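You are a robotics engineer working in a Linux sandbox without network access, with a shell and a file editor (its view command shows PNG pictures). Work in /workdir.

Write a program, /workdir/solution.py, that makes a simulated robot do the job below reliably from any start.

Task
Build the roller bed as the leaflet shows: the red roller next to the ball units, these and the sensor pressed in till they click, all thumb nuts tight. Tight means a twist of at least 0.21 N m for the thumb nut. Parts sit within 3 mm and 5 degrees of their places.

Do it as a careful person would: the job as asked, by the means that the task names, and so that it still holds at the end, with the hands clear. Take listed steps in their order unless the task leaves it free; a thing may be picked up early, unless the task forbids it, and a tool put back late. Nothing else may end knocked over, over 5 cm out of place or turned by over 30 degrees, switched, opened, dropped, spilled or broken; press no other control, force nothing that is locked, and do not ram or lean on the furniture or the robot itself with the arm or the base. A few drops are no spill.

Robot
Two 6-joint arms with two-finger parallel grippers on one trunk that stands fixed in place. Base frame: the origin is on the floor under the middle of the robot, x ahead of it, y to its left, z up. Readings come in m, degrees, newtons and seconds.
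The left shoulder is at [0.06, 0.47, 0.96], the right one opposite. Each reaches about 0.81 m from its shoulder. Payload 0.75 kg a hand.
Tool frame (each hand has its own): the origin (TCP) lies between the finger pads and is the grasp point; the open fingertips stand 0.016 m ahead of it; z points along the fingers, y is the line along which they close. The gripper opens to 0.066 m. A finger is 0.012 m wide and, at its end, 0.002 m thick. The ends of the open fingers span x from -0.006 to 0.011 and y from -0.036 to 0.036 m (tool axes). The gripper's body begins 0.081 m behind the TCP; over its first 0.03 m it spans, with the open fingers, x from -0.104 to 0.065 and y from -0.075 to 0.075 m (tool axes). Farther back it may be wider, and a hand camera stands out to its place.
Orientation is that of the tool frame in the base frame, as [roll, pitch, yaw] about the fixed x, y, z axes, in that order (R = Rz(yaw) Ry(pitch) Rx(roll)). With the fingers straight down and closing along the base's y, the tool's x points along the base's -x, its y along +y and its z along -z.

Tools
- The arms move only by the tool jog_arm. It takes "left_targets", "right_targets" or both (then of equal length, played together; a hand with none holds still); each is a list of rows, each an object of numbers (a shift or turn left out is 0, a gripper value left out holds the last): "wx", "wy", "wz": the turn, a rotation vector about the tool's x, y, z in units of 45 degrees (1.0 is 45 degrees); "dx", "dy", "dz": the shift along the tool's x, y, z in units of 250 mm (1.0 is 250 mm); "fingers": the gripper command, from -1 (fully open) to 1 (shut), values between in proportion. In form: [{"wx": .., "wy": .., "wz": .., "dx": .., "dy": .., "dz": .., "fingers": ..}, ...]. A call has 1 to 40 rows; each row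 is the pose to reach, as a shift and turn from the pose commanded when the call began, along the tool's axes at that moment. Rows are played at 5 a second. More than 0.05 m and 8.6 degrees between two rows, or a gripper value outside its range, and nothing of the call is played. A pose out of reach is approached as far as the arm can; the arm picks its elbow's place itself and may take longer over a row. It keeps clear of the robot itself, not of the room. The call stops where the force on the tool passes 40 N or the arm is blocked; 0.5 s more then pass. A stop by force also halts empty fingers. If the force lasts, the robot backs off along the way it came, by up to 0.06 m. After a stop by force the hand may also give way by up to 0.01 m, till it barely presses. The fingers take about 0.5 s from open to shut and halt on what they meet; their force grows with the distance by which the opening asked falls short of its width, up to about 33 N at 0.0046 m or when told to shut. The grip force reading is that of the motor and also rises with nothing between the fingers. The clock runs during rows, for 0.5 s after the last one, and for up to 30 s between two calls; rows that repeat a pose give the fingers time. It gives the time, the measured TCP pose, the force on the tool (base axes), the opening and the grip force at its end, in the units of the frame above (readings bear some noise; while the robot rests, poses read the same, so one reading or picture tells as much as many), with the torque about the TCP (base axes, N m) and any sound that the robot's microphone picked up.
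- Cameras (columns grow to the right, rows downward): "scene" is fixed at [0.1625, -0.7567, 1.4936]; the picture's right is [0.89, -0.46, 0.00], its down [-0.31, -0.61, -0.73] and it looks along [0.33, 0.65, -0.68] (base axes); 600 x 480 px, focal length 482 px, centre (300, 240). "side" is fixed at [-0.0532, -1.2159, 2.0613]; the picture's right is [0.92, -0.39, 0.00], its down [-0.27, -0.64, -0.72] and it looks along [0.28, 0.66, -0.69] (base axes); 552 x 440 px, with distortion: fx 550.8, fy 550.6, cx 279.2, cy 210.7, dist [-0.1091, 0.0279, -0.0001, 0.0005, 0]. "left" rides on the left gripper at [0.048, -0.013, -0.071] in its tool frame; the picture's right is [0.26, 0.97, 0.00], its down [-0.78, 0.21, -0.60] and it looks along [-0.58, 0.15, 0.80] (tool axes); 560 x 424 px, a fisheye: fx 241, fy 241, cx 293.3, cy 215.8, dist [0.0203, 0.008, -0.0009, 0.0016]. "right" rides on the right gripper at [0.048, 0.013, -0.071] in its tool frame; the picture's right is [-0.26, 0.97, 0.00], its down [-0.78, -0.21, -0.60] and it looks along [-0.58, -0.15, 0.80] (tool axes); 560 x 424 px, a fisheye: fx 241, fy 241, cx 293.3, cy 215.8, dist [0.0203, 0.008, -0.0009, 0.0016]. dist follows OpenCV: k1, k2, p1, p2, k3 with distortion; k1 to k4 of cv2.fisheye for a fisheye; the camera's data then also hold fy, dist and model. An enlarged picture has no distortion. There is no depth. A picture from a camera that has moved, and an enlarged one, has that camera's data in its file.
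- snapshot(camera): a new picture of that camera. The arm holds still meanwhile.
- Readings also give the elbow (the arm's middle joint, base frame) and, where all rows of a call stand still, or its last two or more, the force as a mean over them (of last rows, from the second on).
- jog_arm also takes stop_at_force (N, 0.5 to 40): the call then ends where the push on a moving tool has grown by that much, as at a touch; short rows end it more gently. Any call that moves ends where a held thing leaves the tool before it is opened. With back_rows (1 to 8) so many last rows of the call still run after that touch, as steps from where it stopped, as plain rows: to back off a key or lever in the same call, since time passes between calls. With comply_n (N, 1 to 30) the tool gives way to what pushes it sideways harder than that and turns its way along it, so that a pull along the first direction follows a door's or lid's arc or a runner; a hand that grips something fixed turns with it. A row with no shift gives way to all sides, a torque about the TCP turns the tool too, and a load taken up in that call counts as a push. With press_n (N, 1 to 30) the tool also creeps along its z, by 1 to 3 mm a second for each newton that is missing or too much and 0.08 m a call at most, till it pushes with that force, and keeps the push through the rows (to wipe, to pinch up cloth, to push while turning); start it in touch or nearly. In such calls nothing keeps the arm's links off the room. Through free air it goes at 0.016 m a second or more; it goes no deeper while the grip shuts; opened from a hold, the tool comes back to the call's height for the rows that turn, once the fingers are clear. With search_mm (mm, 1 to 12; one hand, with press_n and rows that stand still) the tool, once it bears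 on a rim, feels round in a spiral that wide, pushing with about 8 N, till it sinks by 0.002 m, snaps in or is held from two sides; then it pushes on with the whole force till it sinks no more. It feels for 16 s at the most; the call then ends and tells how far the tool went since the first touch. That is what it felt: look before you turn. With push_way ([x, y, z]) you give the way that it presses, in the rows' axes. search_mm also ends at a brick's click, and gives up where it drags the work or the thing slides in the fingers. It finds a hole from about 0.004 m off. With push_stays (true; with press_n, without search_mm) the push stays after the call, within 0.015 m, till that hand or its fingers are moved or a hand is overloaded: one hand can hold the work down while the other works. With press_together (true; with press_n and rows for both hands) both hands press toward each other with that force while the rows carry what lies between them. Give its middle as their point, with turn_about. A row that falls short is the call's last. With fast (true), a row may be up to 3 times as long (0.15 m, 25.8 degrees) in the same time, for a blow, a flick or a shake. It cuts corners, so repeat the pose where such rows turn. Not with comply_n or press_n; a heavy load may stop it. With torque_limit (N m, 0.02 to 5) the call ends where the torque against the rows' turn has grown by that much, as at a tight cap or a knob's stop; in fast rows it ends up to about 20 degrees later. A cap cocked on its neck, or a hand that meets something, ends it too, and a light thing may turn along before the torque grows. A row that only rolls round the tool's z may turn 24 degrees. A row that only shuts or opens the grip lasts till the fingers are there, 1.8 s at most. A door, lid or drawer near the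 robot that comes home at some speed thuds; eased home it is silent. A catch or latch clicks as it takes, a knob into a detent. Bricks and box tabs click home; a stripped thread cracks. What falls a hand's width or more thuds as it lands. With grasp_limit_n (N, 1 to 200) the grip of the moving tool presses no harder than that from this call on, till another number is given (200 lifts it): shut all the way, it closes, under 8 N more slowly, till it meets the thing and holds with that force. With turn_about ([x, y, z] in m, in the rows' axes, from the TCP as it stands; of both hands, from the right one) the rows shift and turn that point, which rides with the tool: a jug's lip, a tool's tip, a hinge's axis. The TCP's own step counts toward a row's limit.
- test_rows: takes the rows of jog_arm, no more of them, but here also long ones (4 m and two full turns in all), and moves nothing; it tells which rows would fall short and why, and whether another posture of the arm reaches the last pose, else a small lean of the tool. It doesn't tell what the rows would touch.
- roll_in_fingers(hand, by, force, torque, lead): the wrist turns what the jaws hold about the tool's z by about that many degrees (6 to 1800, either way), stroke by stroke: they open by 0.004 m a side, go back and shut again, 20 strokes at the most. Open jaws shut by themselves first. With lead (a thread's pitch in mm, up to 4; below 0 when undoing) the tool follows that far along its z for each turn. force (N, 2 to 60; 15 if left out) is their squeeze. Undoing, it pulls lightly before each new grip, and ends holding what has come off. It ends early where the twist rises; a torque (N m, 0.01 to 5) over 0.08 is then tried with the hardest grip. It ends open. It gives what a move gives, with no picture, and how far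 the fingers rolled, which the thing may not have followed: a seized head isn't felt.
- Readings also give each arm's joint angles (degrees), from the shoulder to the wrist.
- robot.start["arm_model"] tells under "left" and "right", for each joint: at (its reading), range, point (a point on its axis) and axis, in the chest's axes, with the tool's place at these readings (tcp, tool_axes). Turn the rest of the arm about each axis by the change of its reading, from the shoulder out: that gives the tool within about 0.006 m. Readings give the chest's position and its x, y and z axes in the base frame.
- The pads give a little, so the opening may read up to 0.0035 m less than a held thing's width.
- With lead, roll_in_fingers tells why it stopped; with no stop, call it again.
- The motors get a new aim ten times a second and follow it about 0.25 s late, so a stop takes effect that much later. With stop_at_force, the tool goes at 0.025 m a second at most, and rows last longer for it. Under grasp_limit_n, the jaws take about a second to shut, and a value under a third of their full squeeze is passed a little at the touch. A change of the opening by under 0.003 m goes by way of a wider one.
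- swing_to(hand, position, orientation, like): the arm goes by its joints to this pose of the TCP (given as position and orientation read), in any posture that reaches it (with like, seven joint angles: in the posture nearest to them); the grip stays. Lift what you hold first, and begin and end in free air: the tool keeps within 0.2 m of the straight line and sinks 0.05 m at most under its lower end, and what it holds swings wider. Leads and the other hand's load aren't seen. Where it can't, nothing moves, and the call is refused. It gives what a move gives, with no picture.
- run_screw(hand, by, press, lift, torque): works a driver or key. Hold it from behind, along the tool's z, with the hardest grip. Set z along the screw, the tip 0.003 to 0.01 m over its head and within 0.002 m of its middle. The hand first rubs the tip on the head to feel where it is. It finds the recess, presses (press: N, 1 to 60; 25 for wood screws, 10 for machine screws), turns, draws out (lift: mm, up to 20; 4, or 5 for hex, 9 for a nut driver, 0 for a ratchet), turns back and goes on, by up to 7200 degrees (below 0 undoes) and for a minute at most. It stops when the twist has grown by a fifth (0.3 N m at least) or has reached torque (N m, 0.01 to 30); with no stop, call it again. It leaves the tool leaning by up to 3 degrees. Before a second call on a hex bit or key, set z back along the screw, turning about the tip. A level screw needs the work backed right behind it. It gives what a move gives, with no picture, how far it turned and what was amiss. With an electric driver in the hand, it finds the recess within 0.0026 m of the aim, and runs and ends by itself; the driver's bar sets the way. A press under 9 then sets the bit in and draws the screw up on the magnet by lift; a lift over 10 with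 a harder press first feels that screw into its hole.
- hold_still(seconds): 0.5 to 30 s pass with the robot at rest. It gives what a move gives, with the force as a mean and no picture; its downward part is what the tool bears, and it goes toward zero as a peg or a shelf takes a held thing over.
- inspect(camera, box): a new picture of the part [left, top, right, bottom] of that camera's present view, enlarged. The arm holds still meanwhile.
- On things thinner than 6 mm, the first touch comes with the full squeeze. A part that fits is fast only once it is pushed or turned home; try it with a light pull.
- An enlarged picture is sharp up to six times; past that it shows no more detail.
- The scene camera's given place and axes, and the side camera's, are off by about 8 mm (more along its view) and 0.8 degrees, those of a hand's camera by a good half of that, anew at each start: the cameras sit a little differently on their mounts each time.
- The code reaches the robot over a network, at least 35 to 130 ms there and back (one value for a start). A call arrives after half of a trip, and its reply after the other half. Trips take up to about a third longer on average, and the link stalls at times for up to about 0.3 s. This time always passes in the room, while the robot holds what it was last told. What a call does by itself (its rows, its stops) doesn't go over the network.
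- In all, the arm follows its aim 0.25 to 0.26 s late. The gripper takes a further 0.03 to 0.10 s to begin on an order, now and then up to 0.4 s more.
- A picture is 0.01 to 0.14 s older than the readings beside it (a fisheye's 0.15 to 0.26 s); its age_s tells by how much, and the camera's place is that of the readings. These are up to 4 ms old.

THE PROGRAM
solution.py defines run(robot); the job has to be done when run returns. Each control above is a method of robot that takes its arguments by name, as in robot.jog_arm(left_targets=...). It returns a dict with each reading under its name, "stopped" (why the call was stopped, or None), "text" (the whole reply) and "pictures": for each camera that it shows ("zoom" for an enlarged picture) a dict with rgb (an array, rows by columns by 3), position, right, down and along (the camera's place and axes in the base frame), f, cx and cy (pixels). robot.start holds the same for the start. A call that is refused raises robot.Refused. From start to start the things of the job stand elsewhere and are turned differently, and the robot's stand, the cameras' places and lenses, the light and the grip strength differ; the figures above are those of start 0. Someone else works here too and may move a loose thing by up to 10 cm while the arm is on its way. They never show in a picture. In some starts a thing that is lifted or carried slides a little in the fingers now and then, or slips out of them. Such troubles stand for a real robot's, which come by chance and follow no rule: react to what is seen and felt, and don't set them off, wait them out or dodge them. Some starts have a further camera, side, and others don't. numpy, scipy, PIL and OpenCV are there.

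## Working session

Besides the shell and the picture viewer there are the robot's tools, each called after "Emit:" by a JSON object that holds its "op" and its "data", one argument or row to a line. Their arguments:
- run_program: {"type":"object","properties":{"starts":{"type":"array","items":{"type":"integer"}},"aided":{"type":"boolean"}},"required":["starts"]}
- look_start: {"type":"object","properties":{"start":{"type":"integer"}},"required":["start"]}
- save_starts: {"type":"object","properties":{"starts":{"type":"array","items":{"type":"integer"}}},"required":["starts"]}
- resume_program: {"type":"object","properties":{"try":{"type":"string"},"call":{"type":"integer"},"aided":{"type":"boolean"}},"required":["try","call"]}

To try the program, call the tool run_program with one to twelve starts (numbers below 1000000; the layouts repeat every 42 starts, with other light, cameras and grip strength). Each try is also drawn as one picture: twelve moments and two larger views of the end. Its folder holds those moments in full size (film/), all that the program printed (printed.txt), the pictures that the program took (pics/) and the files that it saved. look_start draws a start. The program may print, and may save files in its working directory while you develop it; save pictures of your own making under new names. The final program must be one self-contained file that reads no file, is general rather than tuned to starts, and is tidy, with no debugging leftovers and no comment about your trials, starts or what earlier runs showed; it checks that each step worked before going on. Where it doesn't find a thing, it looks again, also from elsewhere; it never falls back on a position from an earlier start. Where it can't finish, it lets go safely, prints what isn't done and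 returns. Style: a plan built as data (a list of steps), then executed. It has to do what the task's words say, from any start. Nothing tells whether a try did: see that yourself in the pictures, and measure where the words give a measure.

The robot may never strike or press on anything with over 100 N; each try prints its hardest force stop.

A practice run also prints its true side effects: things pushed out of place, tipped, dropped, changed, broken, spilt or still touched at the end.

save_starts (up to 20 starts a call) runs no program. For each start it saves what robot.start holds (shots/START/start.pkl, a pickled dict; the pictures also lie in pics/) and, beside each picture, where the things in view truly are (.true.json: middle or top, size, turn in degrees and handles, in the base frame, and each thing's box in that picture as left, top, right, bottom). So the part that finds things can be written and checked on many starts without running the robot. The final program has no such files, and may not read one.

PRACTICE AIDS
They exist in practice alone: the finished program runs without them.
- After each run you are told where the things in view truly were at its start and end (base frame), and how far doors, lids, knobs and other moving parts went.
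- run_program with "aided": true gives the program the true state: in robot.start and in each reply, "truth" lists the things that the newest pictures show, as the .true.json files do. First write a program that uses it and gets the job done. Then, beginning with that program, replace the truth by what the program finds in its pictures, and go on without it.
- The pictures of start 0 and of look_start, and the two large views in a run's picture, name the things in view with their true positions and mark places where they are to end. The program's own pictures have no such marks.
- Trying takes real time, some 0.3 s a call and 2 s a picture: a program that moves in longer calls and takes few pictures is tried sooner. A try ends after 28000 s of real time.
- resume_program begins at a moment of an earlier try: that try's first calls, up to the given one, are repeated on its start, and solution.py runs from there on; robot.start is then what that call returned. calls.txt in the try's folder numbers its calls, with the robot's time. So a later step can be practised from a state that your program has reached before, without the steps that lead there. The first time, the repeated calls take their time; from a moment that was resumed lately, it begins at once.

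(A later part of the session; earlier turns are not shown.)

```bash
    def hand_room(self, T, opening):
        points, berth = hand_points(round(opening / MM))
        return min(0.022, (self.gaps(apply(T, points)) - berth).min())

'''+s[b:]
s=s.replace("self.room(apply(T @ in_hand, thing.kind.skin)))","self.gaps(apply(T @ in_hand, thing.kind.skin)).min())")
open(p,'w').write(s)
E
cat > src/h_plan.py <<'E'
# ---------------------------------------------------------------- choosing grips

SPINS = np.array([pose(turn=rot_z(a * DEG)) for a in range(0, 360, 15)])
END_OVER_END = pose(turn=rot_x(np.pi))
LEVEL_AXIS = rot_x(np.pi / 2)
RELAY_COST = 2.5


class Seat:
    """A place for a thing on the frame (mm), and how far above it the thing has to be threaded in."""

    def __init__(self, position, turn=None, depth=0):
        self.pose, self.depth = pose(np.multiply(position, MM), turn), depth * MM


def grip_on(kind, slant):
    """The tool's pose in the axes of a round thing that it grips at a slant (degrees) to the thing's axis."""
    turn = leaning(0, slant * DEG)
    if kind in ROLLERS:
        return pinch(turn[:, 2] * 4 * MM, turn)
    low, high = kind.shape.cylinders[0][3:]
    c, s = np.cos(slant * DEG), np.sin(slant * DEG)
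    corner = (3.5 + 3.5 * abs(c) + 4.9 * abs(s)) * MM
    return pinch(UP * (low + corner if c > 0.55 else high - corner - MM if c < -0.55 else (low + high) / 2), turn)


def backed(T, distance):
    """The tool's pose drawn upward, as straight as the jaws allow."""
    return shifted(T, distance * unit(UP - T[:3, 1] * T[2, 1]))


class Planner(Lookout):
    """Works out how a thing is to be gripped, and where it has to be set down on its way."""

    def crowding(self, T, thing):
        """How cramped the open hand is round a thing (infinite if there is no room), and the opening to use."""
        for gap, extra in ((5.5, 0), (3.5, 1.0)):
            opening = thing.kind.width + 2 * gap * MM
            points, berth = hand_points(round(opening / MM))
            gaps = self.gaps(np.vstack([apply(T, points), apply(backed(T, 0.02), points)]), [thing]) - np.tile(berth, 2)
            if gaps.min() > 1.0 * MM:
                return extra + np.log1p(0.25 * np.exp(-gaps / (3 * MM)).sum()), opening
        return np.inf, None

    def effort(self, arm, poses):
        """The cost of many tool poses, obstacles aside."""
        raised = poses.copy()
        raised[:, 2, 3] += 0.04
        lean, roll = np.arccos(-poses[:, 2, 2]) / DEG, np.abs(np.arcsin(poses[:, 2, 1])) / DEG
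        cost = arm.strain(poses) + 0.2 * arm.strain(raised) + (lean / 55) ** 2 + (roll / 28) ** 2
        return np.where((lean < 56) & (roll < 32), cost, np.inf)

    def best_of(self, arm, poses, thing):
        """Cost, pose and opening of the best among many tool poses at a thing."""
        best, efforts = (np.inf, None, None), self.effort(arm, poses)
        for k in np.argsort(efforts):
            if efforts[k] + 0.2 >= best[0]:
                break
            cost, opening = self.crowding(poses[k], thing)
            if efforts[k] + cost < best[0]:
                best = efforts[k] + cost, poses[k], opening
        return best

    def spun(self, kind, T, grip, either_end):
        """The tool poses that hold a round thing so, all round its axis."""
        if abs(T[2, 2]) < 0.99:
            T = pose(T[:3, 3], axes_from(T[:3, 2], np.cross(UP, T[:3, 2])))
        return np.concatenate([T @ end @ SPINS @ grip for end in (np.eye(4), END_OVER_END)[:1 + (either_end and kind in ROLLERS)]])

    def grips(self, thing, T, either_end=True):
        """For each arm and slant that will do, the best way to have the hand round the thing at this pose."""
        slants = [s for s in range(-170, 181, 10) if thing.kind in SMALL or abs(abs(s) - 90) <= 40]
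        table = {(arm, slant): self.best_of(arm, self.spun(thing.kind, T, grip_on(thing.kind, slant), either_end), thing)
                 for arm in self.arms for slant in slants}
        return {key: entry for key, entry in table.items() if entry[0] < np.inf}

    def stations(self, thing):
        """Seats on free parts of the bench where a thing can be set down and gripped anew."""
        kind = thing.kind
        spots = self.frame[:3, 3] + (-0.03, 0, 0) + grid(0.16, 0.52, 0.02)
        room = np.min([t.distance(spots + 0.008 * UP, 0.15) for t in self.standing([thing])], axis=0)
        cramped = np.maximum(kind.radius + 0.045 - room, 0)
        turns = [rot_z(a * DEG) @ LEVEL_AXIS for a in range(0, 180 if kind in ROLLERS else 360, 45)]
        seats = []
        for handy in ((0.25, 0), (0.42, 0.36 * np.sign(thing.middle[1]))):
            spot = spots[np.argmin(np.linalg.norm(spots[:, :2] - handy, axis=1) + 8 * cramped)]
            for turn in turns + [np.eye(3)] * (kind in SMALL):
                T = laid(kind, turn, np.r_[spot[:2], BENCH])
                if min(t.distance(apply(T, kind.skin)).min() for t in self.standing([thing])) > 0.012:
                    T = inv(self.frame) @ T
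                    seats.append(Seat(T[:3, 3] / MM, T[:3, :3]))
        return seats

    def next_leg(self, thing, goal, spare_seats, legs_so_far):
        """Arm, tool pose and opening for picking a thing up, and the seat to take it to next."""
        def leg(before, after):
            return min(((before[key][0] + after[key][0], key) for key in before if key in after),
                       key=lambda item: item[0], default=(np.inf, None))
        here = self.grips(thing, thing.pose, False)
        tables, to_go = {goal: self.grips(thing, self.frame @ goal.pose)}, {goal: 0.0}
        relay = RELAY_COST * (1 + legs_so_far)
        if here and leg(here, tables[goal])[0] > relay + 2.5:
            for seat in self.stations(thing) + spare_seats:
                tables[seat], to_go[seat] = self.grips(thing, self.frame @ seat.pose), np.inf
            for seat in 3 * list(tables)[1:]:
                to_go[seat] = relay + min(leg(tables[seat], tables[other])[0] + to_go[other] for other in tables)
        seat = min(tables, key=lambda seat: leg(here, tables[seat])[0] + to_go[seat])
        cost, key = leg(here, tables[seat])
        if cost + to_go[seat] == np.inf:
            dbg("no leg", len(here), len(tables[goal]))
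            raise Trouble(f"there is no room to grip the {thing.kind.name}")
        dbg("leg", thing.kind.name, key[0].hand, key[1], "cost %.1f+%.1f" % (here[key][0], tables[seat][key][0]), "then %.1f" % to_go[seat], seat.pose[:3, 3] / MM, seat.pose[:3, 2])
        return key[0], here[key][1], here[key][2], seat

    def rail_grip(self, arm, rail, poses):
        """The tool's pose in the rail's axes, and the opening, that serve one arm at all these poses of the rail."""
        ways = [(x, skew, lean) for x in (155, 140, 125, 105) for lean in range(0, 51, 10)
                for skew in ((0, 8, 15, 20, 25) if x == 155 else (0,))]
        grips = np.array([pinch(np.array([-arm.side * x, 0, 7.5 + 3.5 * min(lean / 35, 1)]) * MM,
                                leaning((arm.side * (skew - 90) + 90) * DEG, lean * DEG) @ rot_z(flip))
                          for x, skew, lean in ways for flip in (0, np.pi)])
        efforts = np.repeat([(skew / 12) ** 2 + abs(x - 130) / 80 for x, skew, _ in ways], 2)
        efforts = efforts + sum(self.effort(arm, T @ grips) for T in poses)
        best = np.inf, None, None
        for k in np.argsort(efforts):
            if efforts[k] >= best[0]:
                break
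            costs, openings = zip(*(self.crowding(T @ grips[k], rail) for T in poses))
            if efforts[k] + sum(costs) < best[0]:
                best = efforts[k] + sum(costs), grips[k], min(openings)
                chosen = ways[k // 2], k % 2
        if best[0] == np.inf:
            raise Trouble(f"the {arm.hand} hand has no room to grip the rail")
        dbg("rail grip", arm.hand, chosen, "%.1f" % best[0])
        return best[1:]

    def strokes(self, nut):
        """Arm, slant, opening and range of spin (degrees) in which a nut on its stud is best turned."""
        best, T = (np.inf,), pose(nut.pose[:3, 3])
        for arm in self.arms:
            for slant in range(-40, 51, 10):
                poses = T @ SPINS @ grip_on(NUT, slant)
                costs = [effort + self.crowding(P, nut)[0] if effort < np.inf else effort
                         for P, effort in zip(poses, self.effort(arm, poses))]
                for first in range(len(SPINS)):
                    for steps in (2, 5, 8, 11, 14):
                        cost = max((costs + costs)[first:first + steps + 1]) + 10 / steps
                        if cost < best[0]:
                            best = cost, arm, slant, 15 * first + 3, 15 * (first + steps) - 3
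        if best[0] == np.inf:
            raise Trouble("there is no room to turn the nut")
        dbg("strokes", best[1].hand, "%.1f" % best[0], best[2:])
        return best[1:]


E
cat > src/i_skills.py <<'E'
# ---------------------------------------------------------------- handling

THREAD_PITCH = 1.0 * MM
RING = [(0, 0), (0, 0)] + [(r * np.cos(a), r * np.sin(a)) for r in (1.1, 2.1) for a in np.arange(6) * 2.4 + r]


def pushing(newtons):
    return np.array([0, 0, -newtons, 0, 0, 0.0])


class Fitter(Planner):
    """Picks things up, threads them in, presses them home and turns them tight."""

    def holds(self, arm):
        return abs(arm.opening + 1 * MM - self.held[arm][0].kind.width) < (6 if self.held[arm][0].kind is RAIL else 3.5) * MM

    def working_point(self, arm, thing):
        """The point of a thing, in its own axes, that this arm has to bring to its place."""
        return np.array([-arm.side * STUD_X * MM * (thing.kind is RAIL), 0, 0])

    def close_look(self, arm, thing, reach, spread=None):
        """Fits a thing in an enlarged picture of what is near the hand."""
        at = apply(thing.pose, 0.9 * self.working_point(arm, thing) + thing.kind.middle)
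        view = arm.look(at, reach + (0.04 if thing.kind is RAIL else thing.kind.radius + 0.006))
        fit = self.refit(thing, view, reach, spread)
        dbg("close", arm.hand, thing.kind.name, "%.2f %.2f n %d" % (fit.edges, fit.colours, fit.count), tw(thing.pose, fit.pose))
        keep(view, "close", items=[(NAMES[id(thing.kind)], fit.pose), ("FRAME", self.frame)])
        return fit

    def hold(self, arm, thing, T):
        self.held[arm] = thing, inv(arm.tool) @ T
        arm.tip = apply(self.held[arm][1], self.working_point(arm, thing))
        arm.load = thing.kind.weight

    def look_in_hand(self, arm):
        """Notes how the thing now sits in the fingers."""
        thing, in_hand = self.held[arm]
        if not self.holds(arm):
            raise Trouble(f"the {thing.kind.name} has left the fingers")
        pads, jaws = apply(arm.tool, PAD), arm.tool[:3, 1]
        spread = spread_of(2, 2, 5, 3 if thing.kind is RAIL else 12)
        believed = thing.pose = arm.tool @ in_hand
        fit = self.close_look(arm, thing, 3 * MM, spread)
        if fit.score < 0.55:
            poses = [shifted(turned_about(believed, pads, rot(jaws * a * DEG)), z * MM * UP)
                     for a in (range(-60, 61, 10) if thing.kind in SMALL else range(-15, 16, 5)) for z in (-10, -5, 0, 5)]
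            view = arm.look(pads, min(thing.kind.radius, 0.06) + 0.02)
            fit = max(fit, match(view, thing.kind, poses, 0.012, spread, (), 6), key=lambda fit: fit.score)
            dbg("wider", "%.2f" % fit.score, tw(believed, fit.pose))
            keep(view, "wider", items=[(NAMES[id(thing.kind)], fit.pose)])
        if fit.score < 0.35:
            raise Trouble(f"the {thing.kind.name} is not to be made out in the fingers")
        self.hold(arm, thing, fit.pose)

    def pick(self, thing, grips):
        """Picks a thing up. grips: for each arm, the tool's pose and the opening."""
        goals, seen = {}, {}
        for arm, (T, opening) in grips.items():
            self.travel(arm, backed(T, 0.035), opening, alone=len(grips) == 1)
        for arm, (T, _) in grips.items():
            fit = self.close_look(arm, thing, 0.012)
            seen[arm], pads = squared(thing.kind, fit.pose), apply(inv(thing.pose) @ T, PAD)
            shift = apply(seen[arm], pads * (1, 1, 1) if thing.kind is RAIL else pads * UP) - apply(thing.pose, pads if thing.kind is RAIL else pads * UP)
            if fit.score < 0.4 or norm(shift) > 0.012:
                raise Trouble(f"the {thing.kind.name} is not under the hand")
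            axis = 0 if thing.kind is RAIL else 2
            goals[arm] = shifted(turned_about(T, apply(T, PAD), rot_between(thing.pose[:3, axis], seen[arm][:3, axis])), shift)
        for height, across, upward in ((0.018, 1.2 * MM, 4 * MM), (0, 0.9 * MM, 1.0 * MM)):
            stage = {arm: backed(T, height) for arm, T in goals.items()}
            glide(stage, 0.03)
            settle(stage, across, upward, 4)
        dbg("at grip", *[arm.miss(T) / MM for arm, T in goals.items()])
        set_fingers(grips, 0.0, 4)
        for arm, T in seen.items():
            jaws = arm.tool[:3, 1]
            self.hold(arm, thing, T if thing.kind is RAIL else shifted(T, jaws * (jaws @ (arm.tool - T)[:3, 3])))
        dbg("shut", [arm.opening / MM for arm in grips])
        if not all(self.holds(arm) for arm in grips):
            self.let_go({arm: opening for arm, (_, opening) in grips.items()})
            raise Trouble(f"the fingers have missed the {thing.kind.name}")
        self.lift(grips, 0.012, 0.02)
        self.lift(grips, 0.028)
        for arm in grips:
            self.look_in_hand(arm)

    def lift(self, arms, height, speed=0.06):
        glide({arm: within_reach(arm, shifted(arm.tool, height * UP)) for arm in arms}, speed, rest=1)

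    def let_go(self, openings):
        for arm in openings:
            if arm in self.held:
                thing, in_hand = self.held.pop(arm)
                thing.pose = arm.tool @ in_hand
            arm.load, arm.tip = 0.0, PAD
        move({arm: [(arm.aim(arm.q), None)] + [(arm.aim(arm.q), opening)] * 4 for arm, opening in openings.items()})
        glide({arm: within_reach(arm, backed(arm.tool, 0.035)) for arm in openings}, 0.03, rest=1)

    def aimed(self, arm, T, seat):
        """The tool pose near T that puts the held thing on its seat."""
        (thing, in_hand), goal = self.held[arm], self.frame @ seat.pose
        axis = (T @ in_hand)[:3, 2]
        turn = rotvec(rot_between(axis, goal[:3, 2] * np.sign(axis @ goal[:3, 2])))
        T = nudged(T, np.r_[0, 0, 0, goal[:3, 0] * (turn @ goal[:3, 0]) if thing.kind is RAIL else turn])
        return shifted(T, apply(goal, self.working_point(arm, thing)) - apply(T, arm.tip))

    def thread_in(self, thing, tools, seat):
        """Lowers a held thing onto its seat. Where it does not go in, it is lifted, seen anew and tried again."""
        def above(height, aside=(0, 0, 0)):
            return {arm: shifted(self.aimed(arm, T, seat), height * UP + aside) for arm, T in tools.items()}

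        def height(arm):
            return -arm.miss(above(0)[arm])[2]
        inside = seat.depth - (14 if thing.kind in ROLLERS else 3.2) * MM
        stuck = list(tools)
        for x, y in RING:
            aside = self.frame[:3, :3] @ (x * (thing.kind not in ROLLERS), y, 0) * MM
            glide({arm: T for arm, T in above(seat.depth + 4 * MM).items() if arm in stuck}, 0.04)
            for arm in stuck:
                self.sight_frame(arm)
                self.look_in_hand(arm)
            hover = {arm: T for arm, T in above(seat.depth + 2.5 * MM, aside).items() if arm in stuck}
            glide(hover, 0.02)
            settle(hover, 0.45 * MM, 1.5 * MM, 8)
            dbg("hover", *[arm.miss(T) / MM for arm, T in hover.items()])
            glide(above(max(inside - 4 * MM, 0), aside), 0.012)
            dbg("lowered", *[arm.miss(T) / MM for arm, T in above(0).items()], *[arm.force for arm in tools])
            if max(map(height, tools)) > inside:
                glide(above(max(inside - 4 * MM, 0), aside), 0.012, push=pushing(3))
                dbg("pushed", *[arm.miss(T) / MM for arm, T in above(0).items()], *[arm.force for arm in tools])
            stuck = [arm for arm in tools if height(arm) > inside]
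            if not stuck:
                glide(above(-0.5 * MM), 0.025)
                dbg("down", *[arm.miss(T) / MM for arm, T in above(0).items()], *[arm.force for arm in tools])
                return
        raise Trouble(f"the {thing.kind.name} does not go in")

    def press(self, arm, T):
        """Pushes harder and harder toward a pose till a click is heard."""
        for force in (6, 11, 16, 21, 26):
            if "snap" in arm.heard:
                break
            play({arm: arm.along([arm.joints_for(T)], push=pushing(force), rest=3)[:-1]})
            dbg("press", force, arm.miss(T) / MM, arm.force)
        return "snap" in arm.heard

    def place(self, arm, seat):
        """Takes the held round thing to a seat and leaves it there."""
        thing, in_hand = self.held[arm]
        goal = shifted(self.frame @ seat.pose, 1.5 * MM * UP)
        cost, T, opening = self.best_of(arm, self.spun(thing.kind, goal, self.jaws_level(in_hand), True), thing)
        if cost == np.inf:
            raise Trouble(f"the {thing.kind.name} sits badly in the fingers")
        self.travel(arm, within_reach(arm, shifted(T, (seat.depth + 0.02) * UP)))
        arm.heard = ""
        if seat.depth:
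            self.thread_in(thing, {arm: T}, seat)
        else:
            self.look_in_hand(arm)
            glide({arm: shifted(self.aimed(arm, T, seat), -3 * MM * UP)}, 0.02)
            dbg("set down", arm.miss(self.aimed(arm, T, seat)) / MM, arm.force)
        thing.clicked = bool(seat.depth) and thing.kind in PEGS and self.press(arm, self.aimed(arm, T, seat))
        self.let_go({arm: opening})

    @staticmethod
    def jaws_level(in_hand):
        """The tool's pose in the axes of a round thing, spun so that the jaws close along the thing's y."""
        grip = inv(in_hand)
        return pose(turn=rot_z(np.pi / 2 - heading(grip[:, 1]))) @ grip

    def misfit(self, thing, T, seat):
        """How far (m) and by what angle a pose is off a seat."""
        goal, axis = self.frame @ seat.pose, 0 if thing.kind is RAIL else 2
        return norm((T - goal)[:3, 3]), np.arccos(min(1, abs(T[:3, axis] @ goal[:3, axis])))

    def check_seated(self, arm, thing, seat, slack=2.5 * MM):
        """Looks whether a thing sits on its seat, and counts it as built in if so."""
        for aside in (0, 45, -45):
            self.face(arm, thing.middle, 0.17 + 1.1 * thing.kind.radius, aside, 35, 0, 20)
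            self.sight_frame(arm)
            view = arm.look(thing.middle, thing.kind.radius + 0.02)
            fit = match(view, thing.kind, [self.frame @ seat.pose, thing.pose], 1.5 * MM, spread_of(2, 2, 2, 20 if thing.kind is NUT else 2), self.screens(thing))
            off, askew = self.misfit(thing, fit.pose, seat)
            dbg("seated?", thing.kind.name, "%.2f %.2f" % (fit.edges, fit.colours), (inv(self.frame) @ fit.pose - seat.pose)[:3, 3] / MM, "%.1f" % (askew / DEG))
            keep(view, "seated", items=[(NAMES[id(thing.kind)], fit.pose)])
            if fit.score > 0.4 and off < slack and askew < (5 if thing.kind in SMALL else 2) * DEG:
                thing.pose, thing.built_in = self.frame @ seat.pose, True
                return
        raise Trouble(f"the {thing.kind.name} does not sit right")

    def choose(self, kind, seat):
        if not self.loose(kind):
            self.survey()
        if not self.loose(kind):
            raise Trouble(f"no {kind.name} is to be found")
        thing = min(self.loose(kind), key=lambda t: norm(t.middle - (self.frame @ seat.pose)[:3, 3]))
        self.study(thing)
        return thing

    def bring(self, thing, goal, spare_seats=()):
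        for legs in range(6):
            arm, T, opening, seat = self.next_leg(thing, goal, list(spare_seats), legs)
            self.pick(thing, {arm: (T, opening)})
            self.place(arm, seat)
            if seat is goal:
                return arm
            self.study(thing)
        raise Trouble(f"the {thing.kind.name} cannot be turned the right way")

    def fit_peg(self, kind, seat):
        peg = self.choose(kind, seat)
        arm = self.bring(peg, seat)
        dbg("clicked", peg.clicked)
        self.check_seated(arm, peg, seat)

    def clear_bed(self):
        for thing in self.loose():
            own = apply(inv(self.frame) @ thing.pose, thing.kind.skin) / MM
            if thing.kind.width and thing.kind is not RAIL and np.any((np.abs(own[:, 0] - 10) < 160) & (np.abs(own[:, 1]) < 80)):
                self.study(thing)
                here = self.grips(thing, thing.pose, False)
                def cost(seat):
                    there = self.grips(thing, self.frame @ seat.pose)
                    return min([here[k][0] + there[k][0] for k in here if k in there] + [np.inf])
                self.bring(thing, min(self.stations(thing), key=cost))

    def fit_roller(self, kind, seat):
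        self.clear_bed()
        roller = self.choose(kind, seat)
        spare = [Seat((x, 0, AXLE_HEIGHT), LEVEL_AXIS, 22) for x in SLOTS if x * MM < seat.pose[0, 3] - MM]
        self.check_seated(self.bring(roller, seat, spare), roller, seat)

    def fit_rail(self, kind, seat):
        rail = self.choose(kind, seat)
        if rail.pose[:3, 0] @ self.frame[:3, 0] < 0:
            rail.pose = rail.pose @ pose(turn=rot_z(np.pi))
        grips = {arm: self.rail_grip(arm, rail, [rail.pose, self.frame @ seat.pose]) for arm in self.arms}
        for arm in self.arms:
            self.park(arm)
        start = rail.pose
        self.pick(rail, {arm: (start @ grip, opening) for arm, (grip, opening) in grips.items()})
        over = shifted(self.frame @ seat.pose, (seat.depth + 0.014) * UP)
        for T in (pose(np.r_[start[:2, 3], over[2, 3]], rot_z(heading(start[:, 0]))), over):
            glide({arm: T @ grip for arm, (grip, _) in grips.items()}, 0.07)
        self.thread_in(rail, {arm: self.frame @ seat.pose @ grip for arm, (grip, _) in grips.items()}, seat)
        self.let_go({arm: opening + 4 * MM for arm, (_, opening) in grips.items()})
        self.check_seated(self.right, rail, seat)

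    def fit_nut(self, kind, seat):
        nut = self.choose(kind, seat)
        arm = self.bring(nut, Seat(seat.pose[:3, 3] / MM + 6 * UP, None, 7))
        arm = self.tighten(nut, seat)
        self.check_seated(arm, nut, seat)

    def tighten(self, nut, seat):
        """Turns a nut down its stud, stroke by stroke, till the full grip slips on it."""
        def tool(spin, sunk=0.0):
            return pose(nut.pose[:3, 3] - sunk * UP, rot_z(spin * DEG)) @ grip_on(NUT, slant)

        def look():
            fit = self.close_look(arm, nut, 3 * MM, spread_of(2, 3, 2, 20))
            if fit.score < 0.4 or norm((fit.pose - self.frame @ seat.pose)[:2, 3]) > 5 * MM:
                raise Trouble("the nut is not on its stud")
            nut.pose = pose(fit.pose[:3, 3], rot_z(heading(fit.pose[:, 0])))
            return heading(fit.pose[:, 0])
        height = nut.pose[2, 3]
        nut.pose = self.frame @ seat.pose
        arm, slant, last, first = self.strokes(nut)
        nut.pose[2, 3], opening = height, NUT.width + 12 * MM
        spins = np.linspace(first, last, 2 + (first - last) // 11)
        self.travel(arm, backed(tool(last), 0.03), opening)
        look()
        glide({arm: tool(last)}, 0.03)
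        phase, stalled, turned = look(), 0, 0
        while turned < 4000:
            move({arm: arm.along([arm.joints_for(tool(spin)) for spin in spins[::-1]], opening, rest=2)}, fast=True)
            settle({arm: tool(first)}, 1.2 * MM, 1.5 * MM, 2)
            dbg("before", arm.miss(tool(first)) / MM, arm.torque)
            path = [arm.joints_for(tool(spin, (first - spin) / 360 * THREAD_PITCH)) for spin in spins]
            move({arm: [(arm.aim(arm.q), 0.0)] * 3 + arm.along(path, 0.0, pushing(2.5 * (turned < 400)), rest=2)[:-1]}, fast=True)
            dbg("stroke", turned, tw(arm.tool, tool(last)), arm.force, arm.torque, arm.opening / MM, arm.reply[arm.hand + "_grasp_force"])
            set_fingers([arm], opening)
            before, phase = phase, look()
            turned += first - last
            dbg("nut", "%.1f" % (wrap(phase - before, np.pi / 4) / DEG), (inv(self.frame) @ nut.pose - seat.pose)[:3, 3] / MM, [(t["centre"][2], t["yaw"]) for t in self.robot.truth if t["name"] == "thumb nut" and norm(t["centre"] - nut.middle) < 0.02])
            stalled = stalled + 1 if abs(wrap(phase - before, np.pi / 4)) < 6 * DEG else 0
            if stalled == 2:
                self.let_go({arm: opening})
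                return arm
        raise Trouble("the nut does not come tight")

    def recover(self):
        for arm in self.arms:
            if arm in self.held and not self.holds(arm):
                self.things.remove(self.held.pop(arm)[0])
                arm.load, arm.tip = 0, PAD
        if self.held:
            self.let_go({arm: arm.opening + 0.012 for arm in self.held})
        for arm in self.arms:
            if arm.tool[2, 3] < BENCH + 0.13:
                self.lift([arm], 0.05)


E
cat > src/j_main.py <<'E'
# ---------------------------------------------------------------- the plan

def make_plan():
    """The leaflet's steps in order: what is done, by which skill, with which kind of part, and where."""
    plan = [("press in the sensor", Fitter.fit_peg, SENSOR, Seat((HOLE_X, 0, BLOCK_TOP - STEM), None, STEM))]
    plan += [(f"press in the {name} ball unit", Fitter.fit_peg, BALL_UNIT,
              Seat((HOLE_X, side * HOLE_Y, BLOCK_TOP - STEM), None, STEM)) for name, side in (("far", 1), ("near", -1))]
    plan += [(f"lay in roller {k + 1}", Fitter.fit_roller, STEEL_ROLLER if k else RED_ROLLER,
              Seat((x, 0, AXLE_HEIGHT), LEVEL_AXIS, 22)) for k, x in enumerate(SLOTS)]
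    plan += [(f"put on the {name} guide rail", Fitter.fit_rail, RAIL,
              Seat((0, side * STUD_Y, WALL_TOP), None, STUD_TOP - WALL_TOP)) for name, side in (("far", 1), ("near", -1))]
    plan += [(f"tighten the {name} {hand} thumb nut", Fitter.fit_nut, NUT,
              Seat((end * STUD_X, side * STUD_Y, WALL_TOP + RAIL_HEIGHT)))
             for name, side in (("far", 1), ("near", -1)) for hand, end in zip(HANDS, (-1, 1))]
    return plan


def run(robot):
    robot = Spy(robot)
    fitter = Fitter(robot)
    fitter.calibrate()
    fitter.find_leaflet()
    fitter.survey()
    for name, skill, kind, seat in make_plan():
        dbg("STEP", name)
        for attempt in range(3):
            try:
                skill(fitter, kind, seat)
                break
            except Trouble as trouble:
                dbg("TROUBLE", trouble)
                fitter.recover()
        else:
            print("not done:", name)


E
./py - <<'E'
p='mock.py';s=open(p).read()
s=s.replace("if 'fingers' in w: a.opening=max(0.02,(1-w['fingers'])/2*.066)","if 'fingers' in w: a.opening=max(ns['WIDTH'][0],(1-w['fingers'])/2*.066)")
s=s.replace("    return ns\n",'''    ns['WIDTH']=[0.02];ns['likeness']=lambda *a:1.0;ns['shown']=lambda *a:1.0;L=ns['Lookout'];Fi=ns['Fitter'];ns['Spy'].__getattr__
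    def match(view,kind,poses,*a):
        f=ns['Fit'](poses[0],np.eye(6)*1e6,0.8,600);f.edges=f.colours=.8;return f
    ns['match']=match
    def survey(c,near=None):
        if len(c.things)<4: c.things=[t for t in c.things if t.kind is ns['BACKDROP']]+[ns['Thing'](ns[k],T) for k,T in W['things']]
    L.survey=survey;L.find_leaflet=lambda c:None;old=Fi.close_look
    def close_look(c,arm,thing,*a): ns['WIDTH'][0]=thing.kind.width;return old(c,arm,thing,*a)
    Fi.close_look=close_look
    return ns
''').replace("F=pickle.load(open('/workdir/exp/frames.pkl','rb'))[s%42];","W=pickle.load(open('/workdir/exp/worlds/%d.pkl'%(s%42),'rb'));F=W['frame'];")
open(p,'w').write(s)
s=open('lib.py').read().replace("def dbg(*a): print(*a)","def dbg(*a): pass\ndef keep(*a,**k): pass");open('lib.py','w').write(s)
E
mkdir -p exp/worlds; cat > exp/m11.py <<'E'
__name__='x';exec(open('exp/m9.py').read())
for d in DS[int(sys.argv[1])::2]:
    c,vs=cell(d);c.sought_in_vain=[];tr=from_truth(all_truth(vs));t0=time.time();c.take_stock(vs,0.62)
    miss=[(t.kind.name,np.round(t.middle,3)) for t in tr if min([norm(t.middle-u.middle) for u in c.things if u.kind is t.kind]+[1])>0.019]
    print(num(d),'%.0fs'%(time.time()-t0),len(c.things),miss)
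    pickle.dump(dict(frame=c.frame,things=[(NAMES[id(t.kind)],squared(t.kind,t.pose)) for t in c.things]),open('exp/worlds/%d.pkl'%(num(d)%42),'wb'))
E
(./py exp/m11.py 0 & ./py exp/m11.py 1; wait); ./build.sh exp/x0.py && time ./py mock.py 1; grep -E "STEP|TROUBLE|leg|grip [lr]|strokes" tmp/mock_start1/log.txt
```

```text
Traceback (most recent call last):
  File "/workdir/exp/m11.py", line 3, in <module>
    c,vs=cell(d);c.sought_in_vain=[];tr=from_truth(all_truth(vs));t0=time.time();c.take_stock(vs,0.62)
                                                                                 ~~~~~~~~~~~~^^^^^^^^^
  File "/workdir/src/g_sight.py", line 209, in take_stock
    poses = self.ways_at(kind, point, yaw)
  File "/workdir/src/g_sight.py", line 175, in ways_at
    return poses + [pose(np.r_[point[:2], max(heights) - STEM * MM])] * (kind in PEGS and max(heights) > BENCH)
                   ~~~~~~~~~~~~~~~~~~~~~~~~~~~~~~~~~~~~~~~~~~~~~~~~~~~^~~~~~~~~~~~~~~~~~~~~~~~~~~~~~~~~~~~~~~~~
TypeError: can't multiply sequence by non-int of type 'numpy.bool'
Traceback (most recent call last):
  File "/workdir/exp/m11.py", line 3, in <module>
    c,vs=cell(d);c.sought_in_vain=[];tr=from_truth(all_truth(vs));t0=time.time();c.take_stock(vs,0.62)
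                                                                                 ~~~~~~~~~~~~^^^^^^^^^
  File "/workdir/src/g_sight.py", line 209, in take_stock
    poses = self.ways_at(kind, point, yaw)
  File "/workdir/src/g_sight.py", line 175, in ways_at
    return poses + [pose(np.r_[point[:2], max(heights) - STEM * MM])] * (kind in PEGS and max(heights) > BENCH)
                   ~~~~~~~~~~~~~~~~~~~~~~~~~~~~~~~~~~~~~~~~~~~~~~~~~~~^~~~~~~~~~~~~~~~~~~~~~~~~~~~~~~~~~~~~~~~~
TypeError: can't multiply sequence by non-int of type 'numpy.bool'
Traceback (most recent call last):
  File "/workdir/mock.py", line 57, in <module>
    ns=space(s);r=make(ns,s);ns['run'](r);print(s,'ok time %.0f calls %d pics %d'%(r.t,r.n,r.pics))
  File "/workdir/mock.py", line 42, in space
    W=pickle.load(open('/workdir/exp/worlds/%d.pkl'%(s%42),'rb'));F=W['frame'];F=ns['pose']((*F[:2,3],.74),ns['rot_z'](ns['heading'](F[:,0])))
                  ~~~~^^^^^^^^^^^^^^^^^^^^^^^^^^^^^^^^^^^^^^^^^^
FileNotFoundError: [Errno 2] No such file or directory: '/workdir/exp/worlds/1.pkl'

real	0m0.401s
user	0m0.537s
sys	0m0.036s
```

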